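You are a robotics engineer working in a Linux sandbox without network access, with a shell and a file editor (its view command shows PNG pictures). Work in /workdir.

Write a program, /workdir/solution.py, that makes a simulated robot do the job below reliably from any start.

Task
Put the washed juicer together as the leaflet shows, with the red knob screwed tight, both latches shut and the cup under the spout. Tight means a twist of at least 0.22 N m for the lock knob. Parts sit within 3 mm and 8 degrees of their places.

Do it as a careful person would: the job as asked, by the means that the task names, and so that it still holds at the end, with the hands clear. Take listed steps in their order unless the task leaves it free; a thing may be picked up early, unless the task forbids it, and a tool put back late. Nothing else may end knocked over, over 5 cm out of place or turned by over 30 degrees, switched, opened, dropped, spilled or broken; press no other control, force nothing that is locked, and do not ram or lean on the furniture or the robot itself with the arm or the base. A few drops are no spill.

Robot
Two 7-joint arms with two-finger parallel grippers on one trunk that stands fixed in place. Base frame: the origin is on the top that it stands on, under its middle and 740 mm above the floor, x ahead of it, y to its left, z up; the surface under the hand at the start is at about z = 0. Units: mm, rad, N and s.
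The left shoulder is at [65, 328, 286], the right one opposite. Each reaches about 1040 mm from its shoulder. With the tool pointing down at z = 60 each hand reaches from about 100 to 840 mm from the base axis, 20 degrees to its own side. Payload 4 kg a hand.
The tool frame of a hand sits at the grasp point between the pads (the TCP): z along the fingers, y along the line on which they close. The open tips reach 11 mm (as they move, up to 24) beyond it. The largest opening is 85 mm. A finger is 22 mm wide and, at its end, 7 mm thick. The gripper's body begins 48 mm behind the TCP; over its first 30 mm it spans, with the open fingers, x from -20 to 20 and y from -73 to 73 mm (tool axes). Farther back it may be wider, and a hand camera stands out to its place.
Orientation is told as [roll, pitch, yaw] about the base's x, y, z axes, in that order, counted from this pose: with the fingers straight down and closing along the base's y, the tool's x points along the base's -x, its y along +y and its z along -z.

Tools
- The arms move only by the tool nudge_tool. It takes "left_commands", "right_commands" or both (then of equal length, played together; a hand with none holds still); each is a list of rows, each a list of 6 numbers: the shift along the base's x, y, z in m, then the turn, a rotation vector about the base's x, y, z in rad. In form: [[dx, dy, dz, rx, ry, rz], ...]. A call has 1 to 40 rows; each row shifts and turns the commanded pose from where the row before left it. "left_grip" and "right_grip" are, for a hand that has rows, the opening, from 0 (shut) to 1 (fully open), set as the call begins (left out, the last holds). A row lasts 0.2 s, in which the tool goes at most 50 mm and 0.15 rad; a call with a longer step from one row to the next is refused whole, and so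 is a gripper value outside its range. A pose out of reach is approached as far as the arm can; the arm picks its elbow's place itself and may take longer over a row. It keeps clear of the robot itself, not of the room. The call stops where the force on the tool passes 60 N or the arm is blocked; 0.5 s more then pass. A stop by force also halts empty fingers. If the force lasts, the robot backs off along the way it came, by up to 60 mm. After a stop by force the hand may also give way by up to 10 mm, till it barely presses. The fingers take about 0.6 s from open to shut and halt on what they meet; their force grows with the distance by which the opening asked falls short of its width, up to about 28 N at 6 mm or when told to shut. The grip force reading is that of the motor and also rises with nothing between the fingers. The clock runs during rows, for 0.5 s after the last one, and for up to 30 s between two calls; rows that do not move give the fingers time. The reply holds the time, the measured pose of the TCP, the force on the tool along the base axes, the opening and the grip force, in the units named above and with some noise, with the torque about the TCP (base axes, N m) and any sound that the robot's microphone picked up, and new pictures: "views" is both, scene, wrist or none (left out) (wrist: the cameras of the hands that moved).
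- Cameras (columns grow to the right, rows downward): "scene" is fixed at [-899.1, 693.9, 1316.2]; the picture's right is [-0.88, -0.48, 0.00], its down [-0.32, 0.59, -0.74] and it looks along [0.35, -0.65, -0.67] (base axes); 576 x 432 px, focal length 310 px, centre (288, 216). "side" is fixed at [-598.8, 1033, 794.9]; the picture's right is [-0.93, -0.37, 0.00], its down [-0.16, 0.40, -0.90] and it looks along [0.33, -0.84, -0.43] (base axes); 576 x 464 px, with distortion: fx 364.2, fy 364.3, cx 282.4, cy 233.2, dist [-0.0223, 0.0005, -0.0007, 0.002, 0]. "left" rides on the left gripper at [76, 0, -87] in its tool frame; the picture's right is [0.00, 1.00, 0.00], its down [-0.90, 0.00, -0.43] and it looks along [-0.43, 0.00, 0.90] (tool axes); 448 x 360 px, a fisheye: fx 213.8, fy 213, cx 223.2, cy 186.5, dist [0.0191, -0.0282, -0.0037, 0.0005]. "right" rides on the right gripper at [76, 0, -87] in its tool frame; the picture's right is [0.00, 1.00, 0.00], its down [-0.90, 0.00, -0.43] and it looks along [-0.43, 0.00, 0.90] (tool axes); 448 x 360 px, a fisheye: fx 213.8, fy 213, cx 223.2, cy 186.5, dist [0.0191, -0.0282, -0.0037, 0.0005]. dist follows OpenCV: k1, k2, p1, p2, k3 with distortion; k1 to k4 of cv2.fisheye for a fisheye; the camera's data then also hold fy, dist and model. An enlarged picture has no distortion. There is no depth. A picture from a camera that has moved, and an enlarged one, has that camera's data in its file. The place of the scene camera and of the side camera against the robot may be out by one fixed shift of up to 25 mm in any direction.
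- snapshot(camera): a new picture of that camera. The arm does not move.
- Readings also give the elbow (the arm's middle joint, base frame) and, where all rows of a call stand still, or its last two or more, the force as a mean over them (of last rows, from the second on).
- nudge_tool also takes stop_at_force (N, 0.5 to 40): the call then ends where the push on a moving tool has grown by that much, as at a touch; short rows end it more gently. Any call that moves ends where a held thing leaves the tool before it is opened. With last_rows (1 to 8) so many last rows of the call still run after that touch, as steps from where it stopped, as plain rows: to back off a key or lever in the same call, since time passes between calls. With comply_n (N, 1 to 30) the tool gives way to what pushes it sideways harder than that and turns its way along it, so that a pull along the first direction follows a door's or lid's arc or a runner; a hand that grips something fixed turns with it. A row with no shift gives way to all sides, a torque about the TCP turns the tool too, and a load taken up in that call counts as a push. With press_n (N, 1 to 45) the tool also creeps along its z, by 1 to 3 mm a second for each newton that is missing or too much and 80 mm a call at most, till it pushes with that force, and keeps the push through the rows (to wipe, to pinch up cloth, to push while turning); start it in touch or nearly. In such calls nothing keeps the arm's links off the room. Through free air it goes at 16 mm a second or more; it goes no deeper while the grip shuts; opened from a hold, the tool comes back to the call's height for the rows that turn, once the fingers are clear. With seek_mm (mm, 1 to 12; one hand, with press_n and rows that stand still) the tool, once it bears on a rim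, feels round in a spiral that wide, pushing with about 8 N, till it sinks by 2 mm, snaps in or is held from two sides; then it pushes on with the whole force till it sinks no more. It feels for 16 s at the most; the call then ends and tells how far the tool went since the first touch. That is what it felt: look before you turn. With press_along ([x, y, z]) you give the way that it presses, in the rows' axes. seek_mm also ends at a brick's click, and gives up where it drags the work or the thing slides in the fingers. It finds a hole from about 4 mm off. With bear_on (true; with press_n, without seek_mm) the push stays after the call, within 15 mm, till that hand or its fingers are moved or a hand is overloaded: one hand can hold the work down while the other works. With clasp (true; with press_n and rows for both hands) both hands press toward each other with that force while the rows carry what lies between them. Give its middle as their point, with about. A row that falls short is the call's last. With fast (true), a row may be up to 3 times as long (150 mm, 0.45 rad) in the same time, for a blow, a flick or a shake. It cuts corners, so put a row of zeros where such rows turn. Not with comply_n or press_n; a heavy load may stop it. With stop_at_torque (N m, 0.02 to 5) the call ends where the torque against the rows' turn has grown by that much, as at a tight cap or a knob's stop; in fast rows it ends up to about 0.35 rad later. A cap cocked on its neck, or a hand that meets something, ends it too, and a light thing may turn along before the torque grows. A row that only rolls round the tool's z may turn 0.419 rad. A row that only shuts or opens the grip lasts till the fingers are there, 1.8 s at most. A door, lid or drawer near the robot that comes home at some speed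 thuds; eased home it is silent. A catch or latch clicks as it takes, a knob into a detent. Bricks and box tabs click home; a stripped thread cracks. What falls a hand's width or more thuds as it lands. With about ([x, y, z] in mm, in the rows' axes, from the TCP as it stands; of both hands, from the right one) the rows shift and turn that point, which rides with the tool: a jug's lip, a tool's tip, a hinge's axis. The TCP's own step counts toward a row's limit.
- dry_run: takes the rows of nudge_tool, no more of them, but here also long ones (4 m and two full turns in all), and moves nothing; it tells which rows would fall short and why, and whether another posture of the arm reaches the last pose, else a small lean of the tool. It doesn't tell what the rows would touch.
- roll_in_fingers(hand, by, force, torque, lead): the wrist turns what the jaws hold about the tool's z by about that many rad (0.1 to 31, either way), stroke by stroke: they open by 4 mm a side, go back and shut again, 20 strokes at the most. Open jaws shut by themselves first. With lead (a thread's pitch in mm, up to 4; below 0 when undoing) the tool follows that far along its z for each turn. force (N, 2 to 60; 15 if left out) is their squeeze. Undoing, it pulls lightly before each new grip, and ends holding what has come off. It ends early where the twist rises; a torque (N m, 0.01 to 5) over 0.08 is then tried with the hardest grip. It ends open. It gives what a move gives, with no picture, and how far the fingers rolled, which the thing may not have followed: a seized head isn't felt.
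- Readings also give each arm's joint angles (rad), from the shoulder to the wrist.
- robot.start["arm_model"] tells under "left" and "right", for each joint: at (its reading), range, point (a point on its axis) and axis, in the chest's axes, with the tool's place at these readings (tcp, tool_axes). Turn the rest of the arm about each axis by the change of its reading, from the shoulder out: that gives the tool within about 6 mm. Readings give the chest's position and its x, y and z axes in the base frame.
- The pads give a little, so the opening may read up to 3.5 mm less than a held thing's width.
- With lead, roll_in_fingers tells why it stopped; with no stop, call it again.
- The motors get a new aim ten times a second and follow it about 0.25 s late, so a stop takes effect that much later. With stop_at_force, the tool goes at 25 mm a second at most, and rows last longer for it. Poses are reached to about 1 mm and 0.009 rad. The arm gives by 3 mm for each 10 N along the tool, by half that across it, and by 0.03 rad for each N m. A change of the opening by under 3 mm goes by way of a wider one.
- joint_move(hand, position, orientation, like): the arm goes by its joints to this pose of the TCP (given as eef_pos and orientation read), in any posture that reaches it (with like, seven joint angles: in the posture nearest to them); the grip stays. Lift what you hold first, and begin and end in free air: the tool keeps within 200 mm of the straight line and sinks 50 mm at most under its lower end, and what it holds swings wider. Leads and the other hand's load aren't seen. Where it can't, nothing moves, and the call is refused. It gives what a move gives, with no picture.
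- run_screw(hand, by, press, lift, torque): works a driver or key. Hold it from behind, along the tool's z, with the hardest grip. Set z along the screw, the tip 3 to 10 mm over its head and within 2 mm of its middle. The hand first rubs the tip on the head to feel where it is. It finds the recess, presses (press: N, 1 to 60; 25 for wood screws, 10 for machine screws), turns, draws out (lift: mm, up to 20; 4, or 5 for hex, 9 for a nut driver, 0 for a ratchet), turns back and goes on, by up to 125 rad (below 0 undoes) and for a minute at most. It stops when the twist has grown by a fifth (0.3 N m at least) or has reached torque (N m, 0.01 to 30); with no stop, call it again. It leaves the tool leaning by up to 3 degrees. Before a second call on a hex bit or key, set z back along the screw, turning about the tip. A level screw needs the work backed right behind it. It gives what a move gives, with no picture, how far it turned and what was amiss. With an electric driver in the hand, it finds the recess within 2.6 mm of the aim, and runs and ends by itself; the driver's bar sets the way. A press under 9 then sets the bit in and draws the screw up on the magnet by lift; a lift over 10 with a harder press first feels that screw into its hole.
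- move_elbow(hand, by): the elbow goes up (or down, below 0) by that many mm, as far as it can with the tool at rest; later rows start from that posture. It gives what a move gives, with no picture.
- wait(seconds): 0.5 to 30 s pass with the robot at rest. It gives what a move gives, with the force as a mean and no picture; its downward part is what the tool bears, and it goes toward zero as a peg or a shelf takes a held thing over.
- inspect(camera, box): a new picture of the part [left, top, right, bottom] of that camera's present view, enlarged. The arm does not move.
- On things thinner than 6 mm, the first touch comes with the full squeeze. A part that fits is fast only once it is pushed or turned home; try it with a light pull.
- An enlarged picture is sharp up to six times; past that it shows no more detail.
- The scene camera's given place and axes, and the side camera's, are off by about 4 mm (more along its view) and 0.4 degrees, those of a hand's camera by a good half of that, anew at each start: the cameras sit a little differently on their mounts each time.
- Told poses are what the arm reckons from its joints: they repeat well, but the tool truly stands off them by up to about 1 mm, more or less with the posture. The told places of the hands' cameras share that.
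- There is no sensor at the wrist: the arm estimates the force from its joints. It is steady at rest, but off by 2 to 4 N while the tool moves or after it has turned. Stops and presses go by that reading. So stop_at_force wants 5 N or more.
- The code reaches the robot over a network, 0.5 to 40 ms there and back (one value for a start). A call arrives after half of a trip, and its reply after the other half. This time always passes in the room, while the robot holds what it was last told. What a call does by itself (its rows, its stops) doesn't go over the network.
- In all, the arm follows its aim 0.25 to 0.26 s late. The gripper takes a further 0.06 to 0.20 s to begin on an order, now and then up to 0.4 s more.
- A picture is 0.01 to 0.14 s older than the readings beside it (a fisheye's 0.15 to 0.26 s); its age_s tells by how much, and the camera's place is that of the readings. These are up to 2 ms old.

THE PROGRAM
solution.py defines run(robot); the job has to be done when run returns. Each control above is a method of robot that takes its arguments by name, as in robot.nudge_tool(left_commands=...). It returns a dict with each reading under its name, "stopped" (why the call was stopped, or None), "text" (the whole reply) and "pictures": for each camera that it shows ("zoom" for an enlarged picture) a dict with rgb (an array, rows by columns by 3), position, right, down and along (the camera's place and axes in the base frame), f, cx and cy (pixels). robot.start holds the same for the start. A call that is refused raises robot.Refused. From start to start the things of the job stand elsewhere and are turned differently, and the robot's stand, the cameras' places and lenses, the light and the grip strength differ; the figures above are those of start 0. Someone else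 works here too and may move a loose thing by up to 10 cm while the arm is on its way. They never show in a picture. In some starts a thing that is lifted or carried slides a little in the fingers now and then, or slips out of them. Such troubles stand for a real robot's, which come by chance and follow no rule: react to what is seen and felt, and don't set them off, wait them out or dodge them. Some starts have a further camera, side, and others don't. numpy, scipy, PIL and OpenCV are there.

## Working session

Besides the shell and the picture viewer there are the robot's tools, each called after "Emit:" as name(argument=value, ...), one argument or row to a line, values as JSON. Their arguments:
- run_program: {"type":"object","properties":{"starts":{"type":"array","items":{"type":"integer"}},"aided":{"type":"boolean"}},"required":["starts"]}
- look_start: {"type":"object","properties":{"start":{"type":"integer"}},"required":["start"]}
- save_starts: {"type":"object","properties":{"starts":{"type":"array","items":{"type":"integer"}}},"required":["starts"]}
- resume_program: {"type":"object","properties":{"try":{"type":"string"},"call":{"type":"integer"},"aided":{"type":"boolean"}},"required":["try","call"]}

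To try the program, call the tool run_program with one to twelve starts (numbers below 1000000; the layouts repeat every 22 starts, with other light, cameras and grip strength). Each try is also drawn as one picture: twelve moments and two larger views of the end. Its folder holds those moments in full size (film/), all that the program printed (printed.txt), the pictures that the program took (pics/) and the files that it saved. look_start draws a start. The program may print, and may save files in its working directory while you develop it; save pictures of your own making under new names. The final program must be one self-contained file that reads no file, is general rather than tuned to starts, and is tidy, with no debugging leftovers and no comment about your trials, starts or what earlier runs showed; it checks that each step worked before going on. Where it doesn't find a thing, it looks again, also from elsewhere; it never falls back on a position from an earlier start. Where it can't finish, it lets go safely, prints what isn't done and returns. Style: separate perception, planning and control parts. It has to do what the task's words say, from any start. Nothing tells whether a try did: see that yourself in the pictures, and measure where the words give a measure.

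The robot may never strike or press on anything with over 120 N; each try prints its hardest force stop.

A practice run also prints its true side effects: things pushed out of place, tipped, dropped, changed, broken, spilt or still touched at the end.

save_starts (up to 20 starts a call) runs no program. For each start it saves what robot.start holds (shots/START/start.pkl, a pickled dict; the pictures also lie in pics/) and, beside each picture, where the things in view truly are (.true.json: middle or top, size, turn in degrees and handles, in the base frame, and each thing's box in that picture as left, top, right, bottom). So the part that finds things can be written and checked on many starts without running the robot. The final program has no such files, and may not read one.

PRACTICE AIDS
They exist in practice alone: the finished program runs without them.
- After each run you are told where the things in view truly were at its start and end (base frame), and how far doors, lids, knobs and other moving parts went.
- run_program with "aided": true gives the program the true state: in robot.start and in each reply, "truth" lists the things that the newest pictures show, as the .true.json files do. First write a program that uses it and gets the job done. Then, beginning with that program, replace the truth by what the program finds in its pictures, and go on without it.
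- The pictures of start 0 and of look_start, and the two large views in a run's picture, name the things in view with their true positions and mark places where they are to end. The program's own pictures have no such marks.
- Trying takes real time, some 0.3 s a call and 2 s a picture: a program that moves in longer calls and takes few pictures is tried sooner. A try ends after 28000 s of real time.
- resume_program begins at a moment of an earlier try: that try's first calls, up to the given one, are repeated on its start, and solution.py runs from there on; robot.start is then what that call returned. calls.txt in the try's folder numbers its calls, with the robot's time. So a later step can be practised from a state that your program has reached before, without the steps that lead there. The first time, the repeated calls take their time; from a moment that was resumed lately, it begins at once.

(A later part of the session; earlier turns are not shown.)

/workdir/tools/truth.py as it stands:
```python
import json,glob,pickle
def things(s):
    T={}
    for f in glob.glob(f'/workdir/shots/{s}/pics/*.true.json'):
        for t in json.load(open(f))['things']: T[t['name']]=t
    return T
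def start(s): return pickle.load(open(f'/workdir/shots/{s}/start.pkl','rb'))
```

View /workdir/view/a.png

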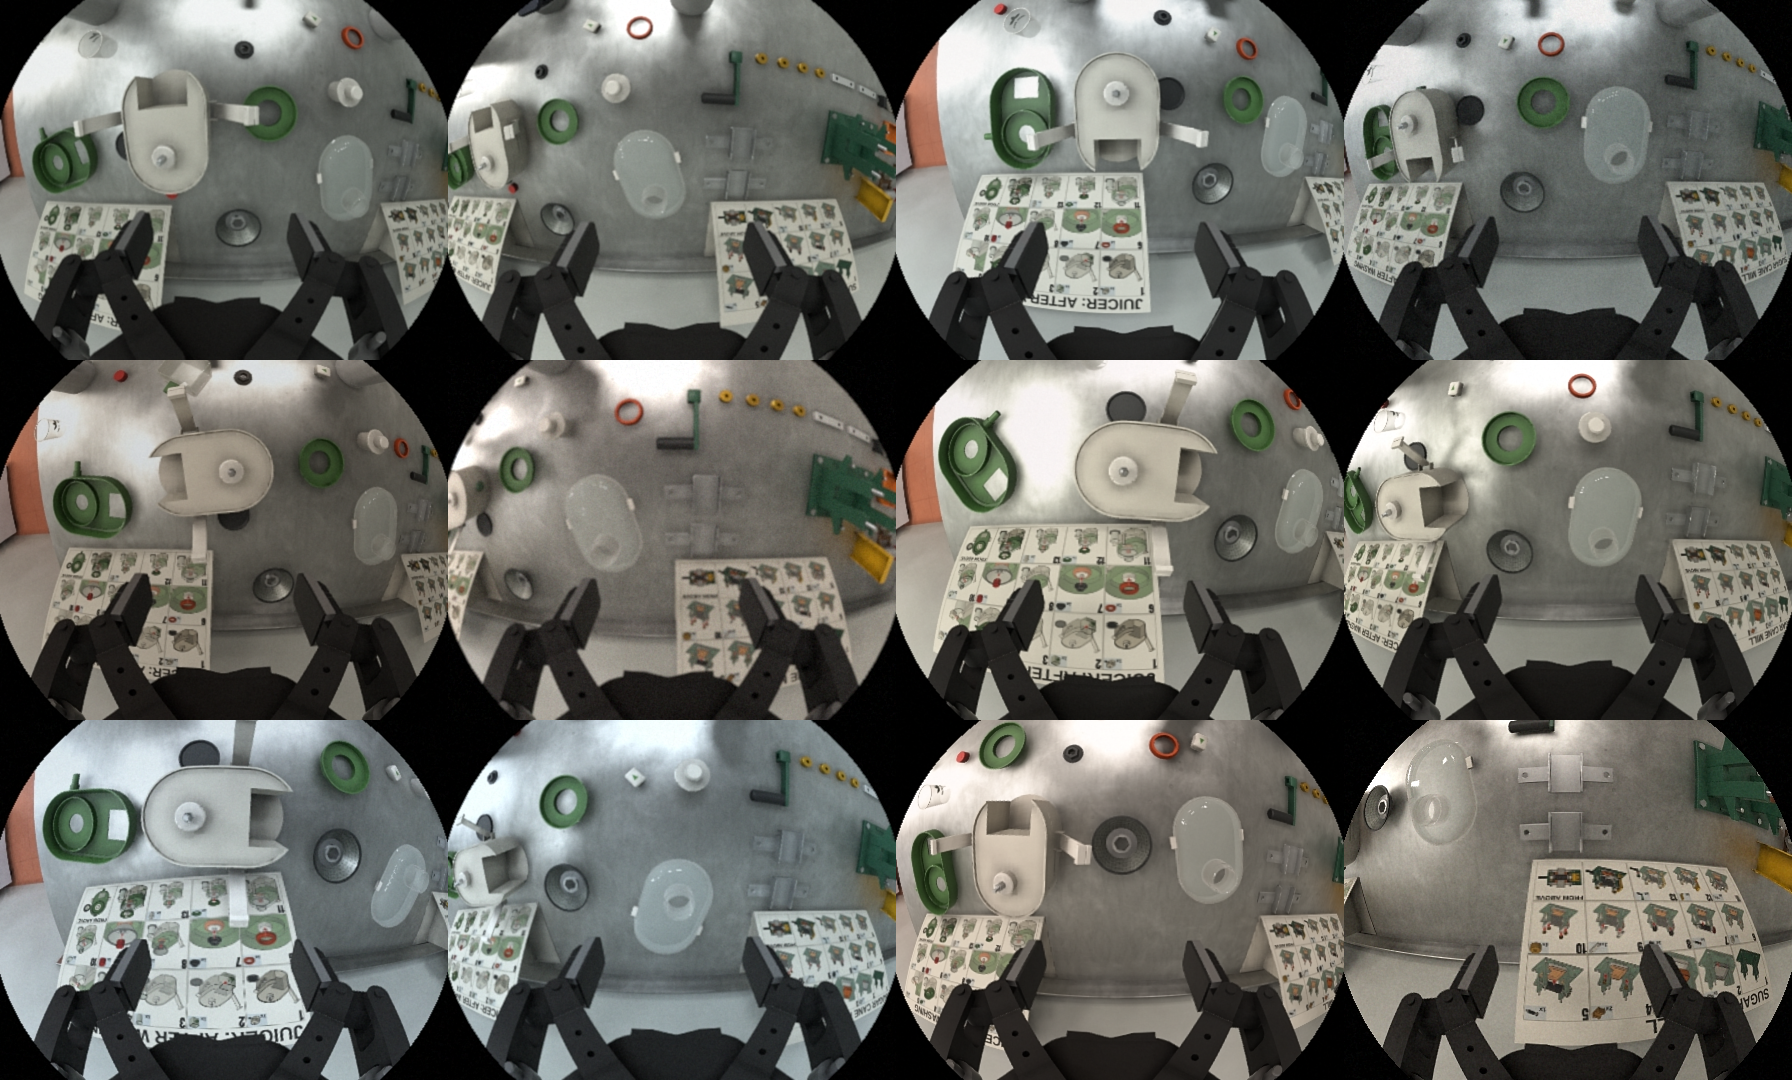

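View /workdir/runs/003_start1/pics/000_right.png

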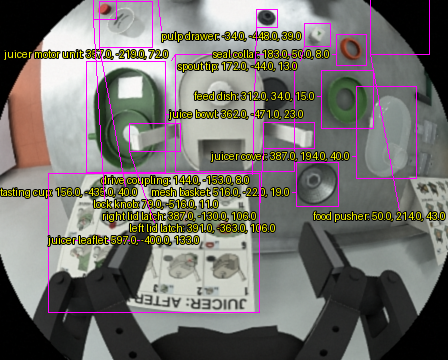

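```bash
cd /workdir; cat > solution.py <<'E'
import numpy as np, pickle
from scipy.spatial.transform import Rotation as Rot
R0=np.diag([-1.,1,-1])
def pose(r,h):
    return np.array(r[h+'_eef_pos'],float), Rot.from_euler('xyz',r[h+'_orientation']).as_matrix()@R0
def run(robot):
    st={'r':robot.start}
    def go(h,p,R,views='none'):
        p0,Rc=pose(st['r'],h)
        d=np.array(p)-p0; w=Rot.from_matrix(R@Rc.T).as_rotvec()
        n=int(max(1,np.ceil(np.linalg.norm(d)/45),np.ceil(np.linalg.norm(w)/0.14)))
        rows=[list(d/n/1000)+list(w/n)]*n
        st['r']=robot.nudge_tool(**{h+'_commands':rows},views=views)
        print(st['r']['text'])
    Rz=lambda a:Rot.from_euler('z',a,degrees=True).as_matrix()
    Ry=lambda a:Rot.from_euler('y',a,degrees=True).as_matrix()
    go('right',[440,-400,330],Ry(-15)@R0,'wrist')
    go('right',[470,-400,330],Ry(15)@R0,'wrist')
    go('right',[470,-400,300],Ry(-60)@R0,'wrist')
    go('right',[470,-400,200],Ry(-55)@R0,'wrist')
    r=robot.inspect(camera='right',box=[90,20,360,240])
    print(r['text'], {k:(v if k!='rgb' else v.shape) for k,v in r['pictures']['zoom'].items()})
E
```

```text
(no output)
```

Emit:
run_program(
  starts=[1],
)

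```text
start 1: the program ran to its end; ended at 8 s after 5 calls; force stops 0; side effects: none; picture: runs/004_start1/film.png
truly, at the start (base frame, mm): juicer motor unit middle [357.0, -219.0, 72.0], turned 91.0 degrees; pulp drawer middle [-34.0, -448.0, 39.0], turned 18.0 degrees; juice bowl middle [362.0, -471.0, 23.0], turned -94.0 degrees; seal collar middle [183.0, 50.0, 8.0], turned -134.0 degrees; drive coupling middle [144.0, -153.0, 8.0], turned -87.0 degrees; mesh basket middle [516.0, -22.0, 19.0], turned 100.0 degrees; juicer cover middle [387.0, 194.0, 40.0], turned -91.0 degrees; feed dish middle [312.0, 34.0, 15.0], turned -97.0 degrees; food pusher middle [50.0, 214.0, 43.0], turned 162.0 degrees; spout tip middle [172.0, -44.0, 13.0], turned -26.0 degrees; tasting cup middle [156.0, -435.0, 40.0], turned -41.0 degrees; lock knob middle [79.0, -516.0, 11.0], turned 24.0 degrees; right lid latch middle [387.0, -130.0, 106.0], turned to 30.0 degrees (shut 0.0, open 30.0); left lid latch middle [391.0, -363.0, 106.0], turned to 30.0 degrees (shut 0.0, open 30.0); juicer leaflet middle [597.0, -400.0, 133.0], turned -90.0 degrees
truly, at the end (base frame, mm): juicer motor unit middle [357.0, -219.0, 72.0], turned 91.0 degrees; pulp drawer middle [-34.0, -448.0, 39.0], turned 18.0 degrees; juice bowl middle [362.0, -471.0, 23.0], turned -94.0 degrees; seal collar middle [183.0, 50.0, 8.0], turned -134.0 degrees; drive coupling middle [144.0, -153.0, 8.0], turned -87.0 degrees; mesh basket middle [516.0, -22.0, 19.0], turned 100.0 degrees; juicer cover middle [387.0, 194.0, 40.0], turned -91.0 degrees; feed dish middle [312.0, 34.0, 15.0], turned -97.0 degrees; food pusher middle [50.0, 214.0, 43.0], turned 162.0 degrees; spout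 tip middle [172.0, -44.0, 13.0], turned -26.0 degrees; tasting cup middle [156.0, -435.0, 40.0], turned -41.0 degrees; lock knob middle [79.0, -516.0, 11.0], turned 24.0 degrees; left lid latch middle [391.0, -363.0, 106.0], turned to 30.0 degrees (shut 0.0, open 30.0); juicer leaflet middle [597.0, -400.0, 133.0], turned -90.0 degrees; right lid latch middle [387.0, -130.0, 106.0], turned to 30.0 degrees (shut 0.0, open 30.0)
truly, parts that move: right lid latch turns from 0 (shut) to 30 (open) degrees: 30 at the start, 30 to 30 on the way, 30 at the end; left lid latch turns from 0 (shut) to 30 (open) degrees: 30 at the start, 30 to 30 on the way, 30 at the end
, 2.496]
left_elbow: [119.0, 277.9, 699.0]
right_eef_pos: [470.1, -399.3, 330.6]
right_orientation: [-0.003, 0.263, 0.002]
right_contact_force: [-0.7, 0.1, 1.2]
right_ft_torque: [0.06, -0.21, 0.07]
right_width: 85.2
right_grip_force: 0.0
right_joint angles: [-0.73, 0.763, -1.323, 1.206, 0.632, 1.911, 2.705]
right_elbow: [267.0, -528.9, 593.9]
right joints allow a turn about the tool's z of: [6.283, -0.524]
chest position: [-0.2, 0.0, 286.0]
chest axes: [[1.0, 0.0, 0.0], [0.0, 1.0, 0.0], [0.0, 0.0, 1.0]]
clock: 6.3
left_eef_pos: [366.1, 83.8, 386.2]
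left_orientation: [0.0, 0.002, 0.002]
left_contact_force: [1.3, -1.0, -0.1]
left_ft_torque: [0.08, 0.22, -0.01]
left_width: 85.2
left_grip_force: 0.1
left_joint angles: [0.791, 0.187, 0.148, 1.396, -0.028, 1.562, 2.498]
left_elbow: [119.0, 277.9, 699.0]
right_eef_pos: [469.7, -400.8, 299.8]
right_orientation: [0.012, -1.023, -0.01]
right_contact_force: [1.7, 1.7, 4.3]
right_ft_torque: [0.24, 0.83, -0.15]
right_width: 85.2
right_grip_force: 0.1
right_joint angles: [-2.716, 0.099, -2.217, 2.524, 0.995, -0.452, 2.536]
right_elbow: [20.0, -331.0, 705.0]
right joints allow a turn about the tool's z of: [6.283, -0.524]
chest position: [-0.2, 0.0, 286.0]
chest axes: [[1.0, 0.0, 0.0], [0.0, 1.0, 0.0], [0.0, 0.0, 1.0]]
clock: 7.6
left_eef_pos: [366.2, 83.8, 386.3]
left_orientation: [0.0, 0.002, 0.002]
left_contact_force: [1.0, -0.3, -0.3]
left_ft_torque: [-0.02, 0.19, -0.02]
left_width: 85.2
left_grip_force: 0.1
left_joint angles: [0.791, 0.187, 0.148, 1.396, -0.028, 1.562, 2.498]
left_elbow: [119.0, 277.9, 699.0]
right_eef_pos: [470.1, -400.2, 295.1]
right_orientation: [0.01, -1.023, -0.009]
right_contact_force: [1.4, 2.6, 4.3]
right_ft_torque: [0.15, 0.74, -0.27]
right_width: 85.2
right_grip_force: 0.1
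right_joint angles: [-2.449, 0.101, -1.983, 2.531, 0.894, -0.443, 2.63]
right_elbow: [22.1, -343.2, 705.0]
right hand out of reach, approached as far as the arm can: row 1 (row 1: joint 4 at its end (1 is at the shoulder); short by 29.0 mm and 0.017 rad)
right joints allow a turn about the tool's z of: [6.283, -0.524]
chest position: [-0.2, 0.0, 286.0]
chest axes: [[1.0, 0.0, 0.0], [0.0, 1.0, 0.0], [0.0, 0.0, 1.0]]
1.03 times; it has an f, cx and cy of its own {'position': array([ 356. , -400.4,  276.8]), 'right': array([1.0e-04, 1.0e+00, 6.8e-03]), 'down': array([ 0.102 , -0.0068,  0.9948]), 'along': array([ 9.948e-01,  7.000e-04, -1.020e-01]), 'f': 219.2, 'cx': 219.1, 'cy': 330.7, 'age_s': 0.238, 'rgb': (448, 448, 3)}
```

```bash
cd /workdir; ls -R runs/004_start1; cat runs/004_start1/calls.txt; cat > tools/tile.py <<'E'
import sys
from PIL import Image, ImageDraw
def tile(files,out,cols=4,scale=1.0,rot=False,label=True):
    ims=[Image.open(f).convert('RGB') if isinstance(f,str) else Image.fromarray(f) for f in files]
    if rot: ims=[i.rotate(180) for i in ims]
    ims=[i.resize((int(i.width*scale),int(i.height*scale)),Image.LANCZOS) for i in ims]
    W=max(i.width for i in ims);H=max(i.height for i in ims)
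    rows=(len(ims)+cols-1)//cols
    im=Image.new('RGB',(W*min(cols,len(ims)),H*rows))
    for k,i in enumerate(ims):
        if label and isinstance(files[k],str): ImageDraw.Draw(i).text((2,2),files[k].split('/')[-1],fill=(255,255,0))
        im.paste(i,((k%cols)*W,(k//cols)*H))
    im.save(out)
if __name__=='__main__':
    tile(sys.argv[4:],sys.argv[1],int(sys.argv[2]),float(sys.argv[3]))
E
python3 tools/tile.py view/a.png 3 1 runs/004_start1/pics/00[1-9]*.png
```

```text
runs/004_start1:
calls.txt
film
film.png
pics
printed.txt
solution.py

runs/004_start1/film:
00_0s.png
01_0s.png
02_0s.png
03_6s.png
04_6s.png
05_6s.png
06_6s.png
07_6s.png
08_6s.png
09_8s.png
10_8s.png
11_8s.png

runs/004_start1/pics:
000_left.json
000_left.png
000_right.json
000_right.png
000_scene.json
000_scene.png
000_side.json
000_side.png
001_right.json
001_right.png
002_right.json
002_right.png
003_right.json
003_right.png
005_right.json
005_right.png
006_zoom.json
006_zoom.png
1 1.4 s nudge_tool
2 2.8 s nudge_tool
3 6.3 s nudge_tool
4 7.6 s nudge_tool
5 7.6 s inspect
```

View /workdir/view/a.png

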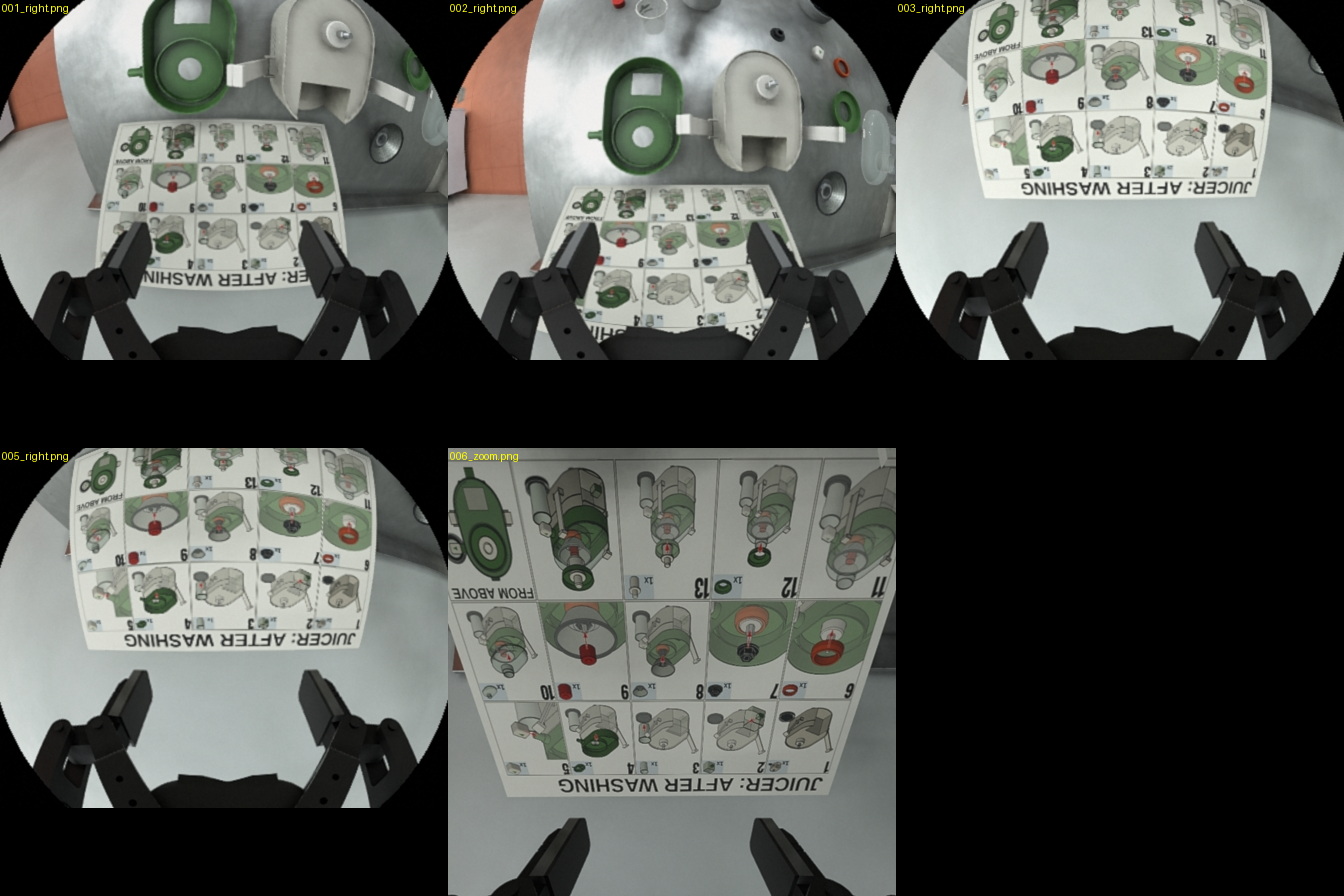

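```bash
cd /workdir; python3 - <<'E'
s=open('solution.py').read()
s=s[:s.index("    go('right',[440")]
s+='''
    go('right',[470,-400,320],Ry(-20)@R0)
    go('right',[500,-400,300],Ry(-35)@R0,'wrist')
    pic=st['r']['pictures']['right']
    import cv2
    # leaflet grid guessed in image
    for j in range(4):
        for i in range(6):
            r=robot.inspect(camera='right',box=[60+i*55,30+j*50,60+i*55+70,30+j*50+70])
'''
open('solution.py','w').write(s)
E
```

```text
(no output)
```

Emit:
run_program(
  starts=[1],
)

```text
start 1: the program ran to its end; ended at 3 s after 26 calls; force stops 0; side effects: none; picture: runs/005_start1/film.png
truly, at the start (base frame, mm): juicer motor unit middle [357.0, -219.0, 72.0], turned 91.0 degrees; pulp drawer middle [-34.0, -448.0, 39.0], turned 18.0 degrees; juice bowl middle [362.0, -471.0, 23.0], turned -94.0 degrees; seal collar middle [183.0, 50.0, 8.0], turned -134.0 degrees; drive coupling middle [144.0, -153.0, 8.0], turned -87.0 degrees; mesh basket middle [516.0, -22.0, 19.0], turned 100.0 degrees; juicer cover middle [387.0, 194.0, 40.0], turned -91.0 degrees; feed dish middle [312.0, 34.0, 15.0], turned -97.0 degrees; food pusher middle [50.0, 214.0, 43.0], turned 162.0 degrees; spout tip middle [172.0, -44.0, 13.0], turned -26.0 degrees; tasting cup middle [156.0, -435.0, 40.0], turned -41.0 degrees; lock knob middle [79.0, -516.0, 11.0], turned 24.0 degrees; right lid latch middle [387.0, -130.0, 106.0], turned to 30.0 degrees (shut 0.0, open 30.0); left lid latch middle [391.0, -363.0, 106.0], turned to 30.0 degrees (shut 0.0, open 30.0); juicer leaflet middle [597.0, -400.0, 133.0], turned -90.0 degrees
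truly, at the end (base frame, mm): juicer motor unit middle [357.0, -219.0, 72.0], turned 91.0 degrees; pulp drawer middle [-34.0, -448.0, 39.0], turned 18.0 degrees; juice bowl middle [362.0, -471.0, 23.0], turned -94.0 degrees; seal collar middle [183.0, 50.0, 8.0], turned -134.0 degrees; drive coupling middle [144.0, -153.0, 8.0], turned -87.0 degrees; mesh basket middle [516.0, -22.0, 19.0], turned 100.0 degrees; juicer cover middle [387.0, 194.0, 40.0], turned -91.0 degrees; feed dish middle [312.0, 34.0, 15.0], turned -97.0 degrees; food pusher middle [50.0, 214.0, 43.0], turned 162.0 degrees; spout tip middle [172.0, -44.0, 13.0], turned -26.0 degrees; tasting cup middle [156.0, -435.0, 40.0], turned -41.0 degrees; lock knob middle [79.0, -516.0, 11.0], turned 24.0 degrees; left lid latch middle [391.0, -363.0, 106.0], turned to 30.0 degrees (shut 0.0, open 30.0); juicer leaflet middle [597.0, -400.0, 133.0], turned -90.0 degrees; right lid latch middle [387.0, -130.0, 106.0], turned to 30.0 degrees (shut 0.0, open 30.0)
truly, parts that move: right lid latch turns from 0 (shut) to 30 (open) degrees: 30 at the start, 30 to 30 on the way, 30 at the end; left lid latch turns from 0 (shut) to 30 (open) degrees: 30 at the start, 30 to 30 on the way, 30 at the end
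clock: 1.6
left_eef_pos: [366.1, 83.8, 386.4]
left_orientation: [-0.002, 0.002, 0.002]
left_contact_force: [2.6, -0.8, -0.1]
left_ft_torque: [0.12, 0.35, -0.01]
left_width: 85.2
left_grip_force: 0.0
left_joint angles: [0.791, 0.185, 0.15, 1.398, -0.03, 1.562, 2.498]
left_elbow: [119.0, 277.9, 699.0]
right_eef_pos: [469.6, -400.1, 319.8]
right_orientation: [0.0, -0.347, 0.005]
right_contact_force: [-1.4, 0.8, 1.9]
right_ft_torque: [0.08, 0.04, 0.0]
right_width: 85.2
right_grip_force: 0.1
right_joint angles: [-1.379, 0.572, -1.756, 1.822, 0.737, 1.152, 2.62]
right_elbow: [90.0, -551.0, 643.1]
right joints allow a turn about the tool's z of: [6.283, -0.873]
chest position: [-0.2, 0.0, 286.0]
chest axes: [[1.0, 0.0, 0.0], [0.0, 1.0, 0.0], [0.0, 0.0, 1.0]]
clock: 2.6
left_eef_pos: [366.1, 83.8, 386.2]
left_orientation: [0.0, 0.002, 0.002]
left_contact_force: [2.0, -1.9, 0.0]
left_ft_torque: [0.27, 0.28, -0.03]
left_width: 85.2
left_grip_force: 0.0
left_joint angles: [0.791, 0.187, 0.15, 1.398, -0.03, 1.562, 2.498]
left_elbow: [119.0, 277.9, 699.0]
right_eef_pos: [499.6, -399.8, 300.5]
right_orientation: [-0.002, -0.614, -0.007]
right_contact_force: [1.0, 0.8, 3.5]
right_ft_torque: [0.09, 0.4, -0.01]
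right_width: 85.2
right_grip_force: 0.1
right_joint angles: [-1.482, 0.607, -1.808, 2.063, 1.058, 0.815, 2.34]
right_elbow: [68.0, -565.1, 634.8]
right joints allow a turn about the tool's z of: [6.283, -0.873]
chest position: [-0.2, 0.0, 286.0]
chest axes: [[1.0, 0.0, 0.0], [0.0, 1.0, 0.0], [0.0, 0.0, 1.0]]
```

```bash
cd /workdir; cat > tools/mosaic.py <<'E'
import glob,json,numpy as np,cv2
from PIL import Image
def mosaic(files,along,down,f,W,H,cx=None,cy=None):
    along=np.array(along,float);along/=np.linalg.norm(along)
    down=np.array(down,float);down-=along*(down@along);down/=np.linalg.norm(down)
    right=np.cross(down,along)
    u,v=np.meshgrid(np.arange(W)-(W/2 if cx is None else cx),np.arange(H)-(H/2 if cy is None else cy))
    D=u[...,None]*right+v[...,None]*down+f*along
    acc=np.zeros((H,W,3));ws=np.zeros((H,W))
    for fn in files:
        c=json.load(open(fn.replace('.png','.json')));im=np.array(Image.open(fn).convert('RGB')).astype(np.float32)
        z=D@c['along'];x=D@c['right']/z*c['f']+c['cx'];y=D@c['down']/z*c['f']+c['cy']
        h,w=im.shape[:2]
        wt=np.clip(np.minimum(np.minimum(x,w-1-x),np.minimum(y,h-1-y)),0,None)**3*(z>0)
        acc+=cv2.remap(im,x.astype(np.float32),y.astype(np.float32),cv2.INTER_CUBIC)*wt[...,None];ws+=wt
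    return np.clip(acc/np.maximum(ws,1e-6)[...,None],0,255).astype(np.uint8)
E
python3 - <<'E'
import sys; sys.path.insert(0,'tools')
from mosaic import *
fs=sorted(glob.glob('runs/005_start1/pics/*zoom.png'))
print(open(fs[10].replace('.png','.json')).read())
m=mosaic(fs,[0.87,0,-0.5],[-0.5,0,-0.87],1150,2000,1700,cy=600)
Image.fromarray(m).save('view/a.png')
E
```

```text
{"position": [387.1, -399.4, 328.9], "right": [0.0086, 1.0, -0.0011], "down": [0.4876, -0.0033, 0.873], "along": [0.873, -0.0079, -0.4876], "f": 943.1, "cx": -258.9, "cy": 605.1, "age_s": 0.216}
```

View /workdir/view/a.png

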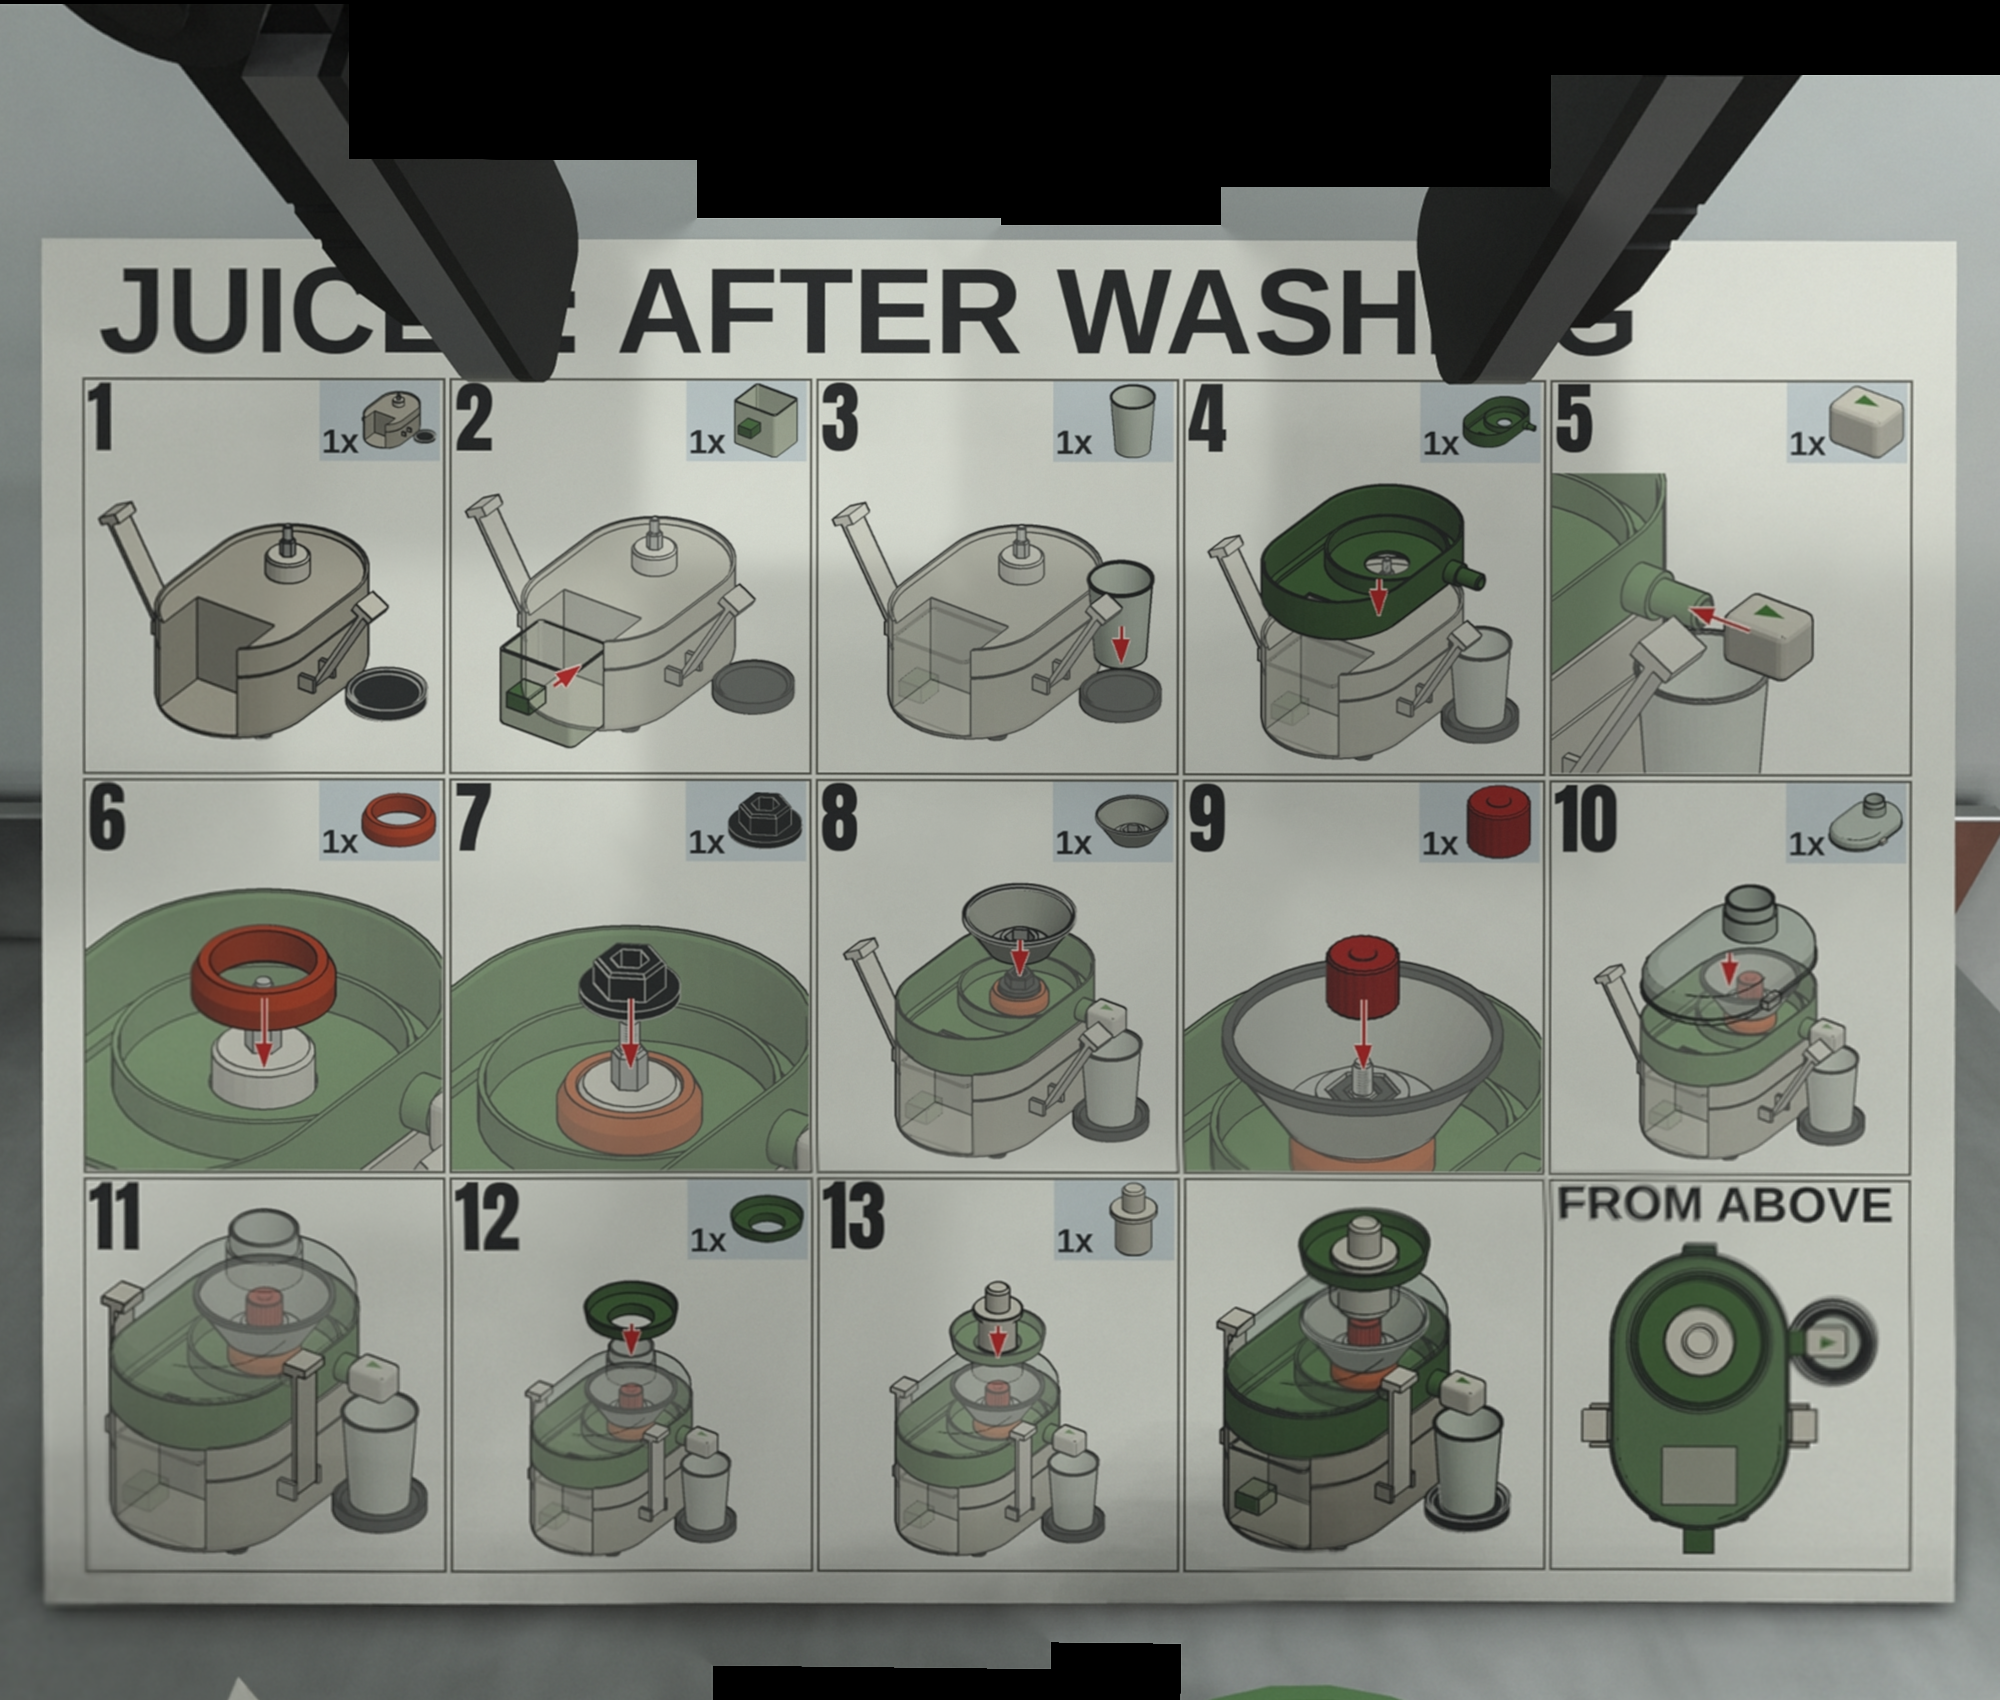

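```bash
cd /workdir; cp view/a.png view/leaflet.png
cat > solution.py <<'E'
import numpy as np, pickle, os, sys, time
def run(robot):
    print(os.getcwd(), os.listdir('.'), os.path.exists('/workdir/tools'), sys.version, os.cpu_count())
    print([k for k in dir(robot) if not k.startswith('_')])
    print(robot.start['truth'][0] if isinstance(robot.start['truth'],list) else robot.start['truth'].keys())
    t=time.time()
    r=robot.dry_run(right_commands=[[-0.25,-0.15,0,0,0,0],[0,0,-0.3,0,0,0],[0,0,0,0,0,-2.0]])
    print(time.time()-t,r)
    t=time.time()
    r=robot.dry_run(left_commands=[[-0.2,-0.4,0,0,0,0],[0,0,-0.3,0,0,0]])
    print(time.time()-t,r)
    t=time.time()
    r=robot.joint_move(hand='right',position=[400,-300,350],orientation=[0,0,3.0])
    print(time.time()-t,{k:v for k,v in r.items() if k not in('truth',) and not k.startswith('left') and k!='text'}); print(r['text'][-300:])
    t=time.time()
    r=robot.snapshot(camera='right'); print(time.time()-t,list(r))
    t=time.time()
    r=robot.inspect(camera='right',box=[150,50,300,150]); print(time.time()-t,list(r),r['text'],r['pictures']['zoom']['rgb'].shape)
    r=robot.inspect(camera='right',box=[-20,-20,100,100]); print(time.time()-t,list(r),r['text'],r['pictures']['zoom']['rgb'].shape)
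    r=robot.inspect(camera='side',box=[100,150,300,350]); print(time.time()-t,list(r),r['text'],r['pictures']['zoom']['rgb'].shape)
    r=robot.inspect(camera='scene',box=[80,150,280,330]); print(time.time()-t,list(r),r['text'],r['pictures']['zoom']['rgb'].shape)
E
```

```text
(no output)
```

Emit:
run_program(
  starts=[1],
  aided=true,
)

```text
start 1: the program crashed; ended at 8 s after 6 calls; force stops 0; side effects: none; picture: runs/006_start1/film.png
truly, at the start (base frame, mm): juicer motor unit middle [357.0, -219.0, 72.0], turned 91.0 degrees; pulp drawer middle [-34.0, -448.0, 39.0], turned 18.0 degrees; juice bowl middle [362.0, -471.0, 23.0], turned -94.0 degrees; seal collar middle [183.0, 50.0, 8.0], turned -134.0 degrees; drive coupling middle [144.0, -153.0, 8.0], turned -87.0 degrees; mesh basket middle [516.0, -22.0, 19.0], turned 100.0 degrees; juicer cover middle [387.0, 194.0, 40.0], turned -91.0 degrees; feed dish middle [312.0, 34.0, 15.0], turned -97.0 degrees; food pusher middle [50.0, 214.0, 43.0], turned 162.0 degrees; spout tip middle [172.0, -44.0, 13.0], turned -26.0 degrees; tasting cup middle [156.0, -435.0, 40.0], turned -41.0 degrees; lock knob middle [79.0, -516.0, 11.0], turned 24.0 degrees; right lid latch middle [387.0, -130.0, 106.0], turned to 30.0 degrees (shut 0.0, open 30.0); left lid latch middle [391.0, -363.0, 106.0], turned to 30.0 degrees (shut 0.0, open 30.0); juicer leaflet middle [597.0, -400.0, 133.0], turned -90.0 degrees
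truly, at the end (base frame, mm): juicer motor unit middle [357.0, -219.0, 72.0], turned 91.0 degrees; pulp drawer middle [-34.0, -448.0, 39.0], turned 18.0 degrees; juice bowl middle [362.0, -471.0, 23.0], turned -94.0 degrees; seal collar middle [183.0, 50.0, 8.0], turned -134.0 degrees; drive coupling middle [144.0, -153.0, 8.0], turned -87.0 degrees; mesh basket middle [516.0, -22.0, 19.0], turned 100.0 degrees; juicer cover middle [387.0, 194.0, 40.0], turned -91.0 degrees; feed dish middle [312.0, 34.0, 15.0], turned -97.0 degrees; food pusher middle [50.0, 214.0, 43.0], turned 162.0 degrees; spout tip middle [172.0, -44.0, 13.0], turned -26.0 degrees; tasting cup middle [156.0, -435.0, 40.0], turned -41.0 degrees; lock knob middle [79.0, -516.0, 11.0], turned 24.0 degrees; left lid latch middle [391.0, -363.0, 106.0], turned to 30.0 degrees (shut 0.0, open 30.0); right lid latch middle [387.0, -130.0, 106.0], turned to 30.0 degrees (shut 0.0, open 30.0); juicer leaflet middle [597.0, -400.0, 133.0], turned -90.0 degrees
truly, parts that move: right lid latch turns from 0 (shut) to 30 (open) degrees: 30 at the start, 30 to 30 on the way, 30 at the end; left lid latch turns from 0 (shut) to 30 (open) degrees: 30 at the start, 30 to 30 on the way, 30 at the end
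size': [57.0, 57.0, 80.0], 'yaw': -41.0, 'tilt': 0, 'foot_top_z': [0.0, 80.0]}, {'name': 'lock knob', 'centre': [79.0, -516.0, 11.0], 'size': [28.0, 28.0, 22.0], 'yaw': 24.0, 'tilt': 0, 'foot_top_z': [0.0, 22.0]}, {'name': 'right lid latch', 'centre': [387.0, -130.0, 106.0], 'handles': [[386.0, -111.0, 135.0]], 'moves': 'turns', 'axis': [-1.0, -0.02, 0.0], 'pivot': [387.0, -164.0, 50.0], 'now': 30.0, 'shut_open': [0.0, 30.0]}, {'name': 'left lid latch', 'centre': [391.0, -363.0, 106.0], 'handles': [[391.0, -382.0, 135.0]], 'moves': 'turns', 'axis': [1.0, 0.02, 0.0], 'pivot': [390.0, -330.0, 50.0], 'now': 30.0, 'shut_open': [0.0, 30.0]}, {'name': 'juicer leaflet', 'centre': [597.0, -400.0, 133.0], 'size': [420.0, 193.0, 265.0], 'yaw': -90.0, 'tilt': 0, 'foot_top_z': [0.0, 265.0]}], 'pictures': {}}
7.985735893249512 {'stopped': None, 'clock': 8.3, 'right_eef_pos': [400.5, -300.1, 350.2], 'right_orientation': [0.0, -0.001, 3.002], 'right_contact_force': [0.8, 1.8, 1.0], 'right_ft_torque': [-0.18, 0.49, -0.64], 'right_width': 85.2, 'right_grip_force': 0.1, 'right_joint angles': [0.166, 0.07, 0.091, 1.646, -0.007, 1.426, -0.213], 'right_elbow': [91.0, -330.0, 706.1], 'chest position': [-0.2, 0.0, 286.0], 'chest axes': [[1.0, 0.0, 0.0], [0.0, 1.0, 0.0], [0.0, 0.0, 1.0]], 'pictures': {}}
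: [0.8, 1.8, 1.0]
right_ft_torque: [-0.18, 0.49, -0.64]
right_width: 85.2
right_grip_force: 0.1
right_joint angles: [0.166, 0.07, 0.091, 1.646, -0.007, 1.426, -0.213]
right_elbow: [91.0, -330.0, 706.1]
chest position: [-0.2, 0.0, 286.0]
chest axes: [[1.0, 0.0, 0.0], [0.0, 1.0, 0.0], [0.0, 0.0, 1.0]]
1.7386112213134766 ['stopped', 'text', 'taken', 'truth', 'pictures']
0.7483489513397217 ['stopped', 'text', '2.44 times; it has an f, cx and cy of its own', 'truth', 'pictures'] 2.44 times; it has an f, cx and cy of its own (448, 448, 3)
Traceback (most recent call last):
  File "solution.py", line 19, in run
    r=robot.inspect(camera='right',box=[-20,-20,100,100]); print(time.time()-t,list(r),r['text'],r['pictures']['zoom']['rgb'].shape)
Refused: -20 is not a number from 0 to 448
```

```bash
cd /workdir; cut -c1-700 runs/006_start1/printed.txt | head -8; cat runs/006_start1/calls.txt
```

```text
/workdir/runs/006_start1 ['.link', 'solution.py', 'printed.txt', 'pics'] True 3.13.15 (main, Aug  5 2026, 12:25:43) [GCC 15.3.0] 2
['Refused', 'start']
{'name': 'juicer motor unit', 'centre': [357.0, -219.0, 72.0], 'size': [230.0, 231.0, 144.0], 'yaw': 91.0, 'tilt': 0, 'foot_top_z': [0.0, 144.0]}
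1.1502723693847656 {'stopped': None, 'text': "right hand would fall short: row 2, 3 (row 2: the arm would meet the robot's body; short by 184.0 mm and 0.0 rad; no clear posture reaches the last pose from here)", 'right hand would fall short': "row 2, 3 (row 2: the arm would meet the robot's body; short by 184.0 mm and 0.0 rad; no clear posture reaches the last pose from here)", 'truth': [{'name': 'juicer motor unit', 'centre': [357.0, -219.0, 72.0], 'size': [230.0, 231.0, 144.0], 'yaw': 91.0, 'tilt': 0, 'foot_top_z': [0.0, 144.0]}, {'name': 'pulp drawer', 'centre': [-34.0, -448.0, 39.0], 'size': [80.0, 90.0, 78.0], 'yaw': 18.0, 'tilt': 0, 'foot_top_z': [0.0, 78.0], 'handles': [[-24.0, -481.0
0.9947917461395264 {'stopped': None, 'text': 'left hand would fall short: row 1, 2 (row 1: joint 6 at its end (1 is at the shoulder); short by 58.0 mm and 0.0 rad; no clear posture reaches the last pose from here; it does with the tool turned by [-0.367, 0.367, 0.0] rad about the base axes)', 'left hand would fall short': 'row 1, 2 (row 1: joint 6 at its end (1 is at the shoulder); short by 58.0 mm and 0.0 rad; no clear posture reaches the last pose from here; it does with the tool turned by [-0.367, 0.367, 0.0] rad about the base axes)', 'truth': [{'name': 'juicer motor unit', 'centre': [357.0, -219.0, 72.0], 'size': [230.0, 231.0, 144.0], 'yaw': 91.0, 'tilt': 0, 'foot_top_z': [0.0, 144.0]}
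7.985735893249512 {'stopped': None, 'clock': 8.3, 'right_eef_pos': [400.5, -300.1, 350.2], 'right_orientation': [0.0, -0.001, 3.002], 'right_contact_force': [0.8, 1.8, 1.0], 'right_ft_torque': [-0.18, 0.49, -0.64], 'right_width': 85.2, 'right_grip_force': 0.1, 'right_joint angles': [0.166, 0.07, 0.091, 1.646, -0.007, 1.426, -0.213], 'right_elbow': [91.0, -330.0, 706.1], 'chest position': [-0.2, 0.0, 286.0], 'chest axes': [[1.0, 0.0, 0.0], [0.0, 1.0, 0.0], [0.0, 0.0, 1.0]], 'pictures': {}}
: [0.8, 1.8, 1.0]
right_ft_torque: [-0.18, 0.49, -0.64]
1 0.1 s dry_run
2 0.1 s dry_run
3 8.3 s joint_move
4 8.3 s snapshot
5 8.3 s inspect
```

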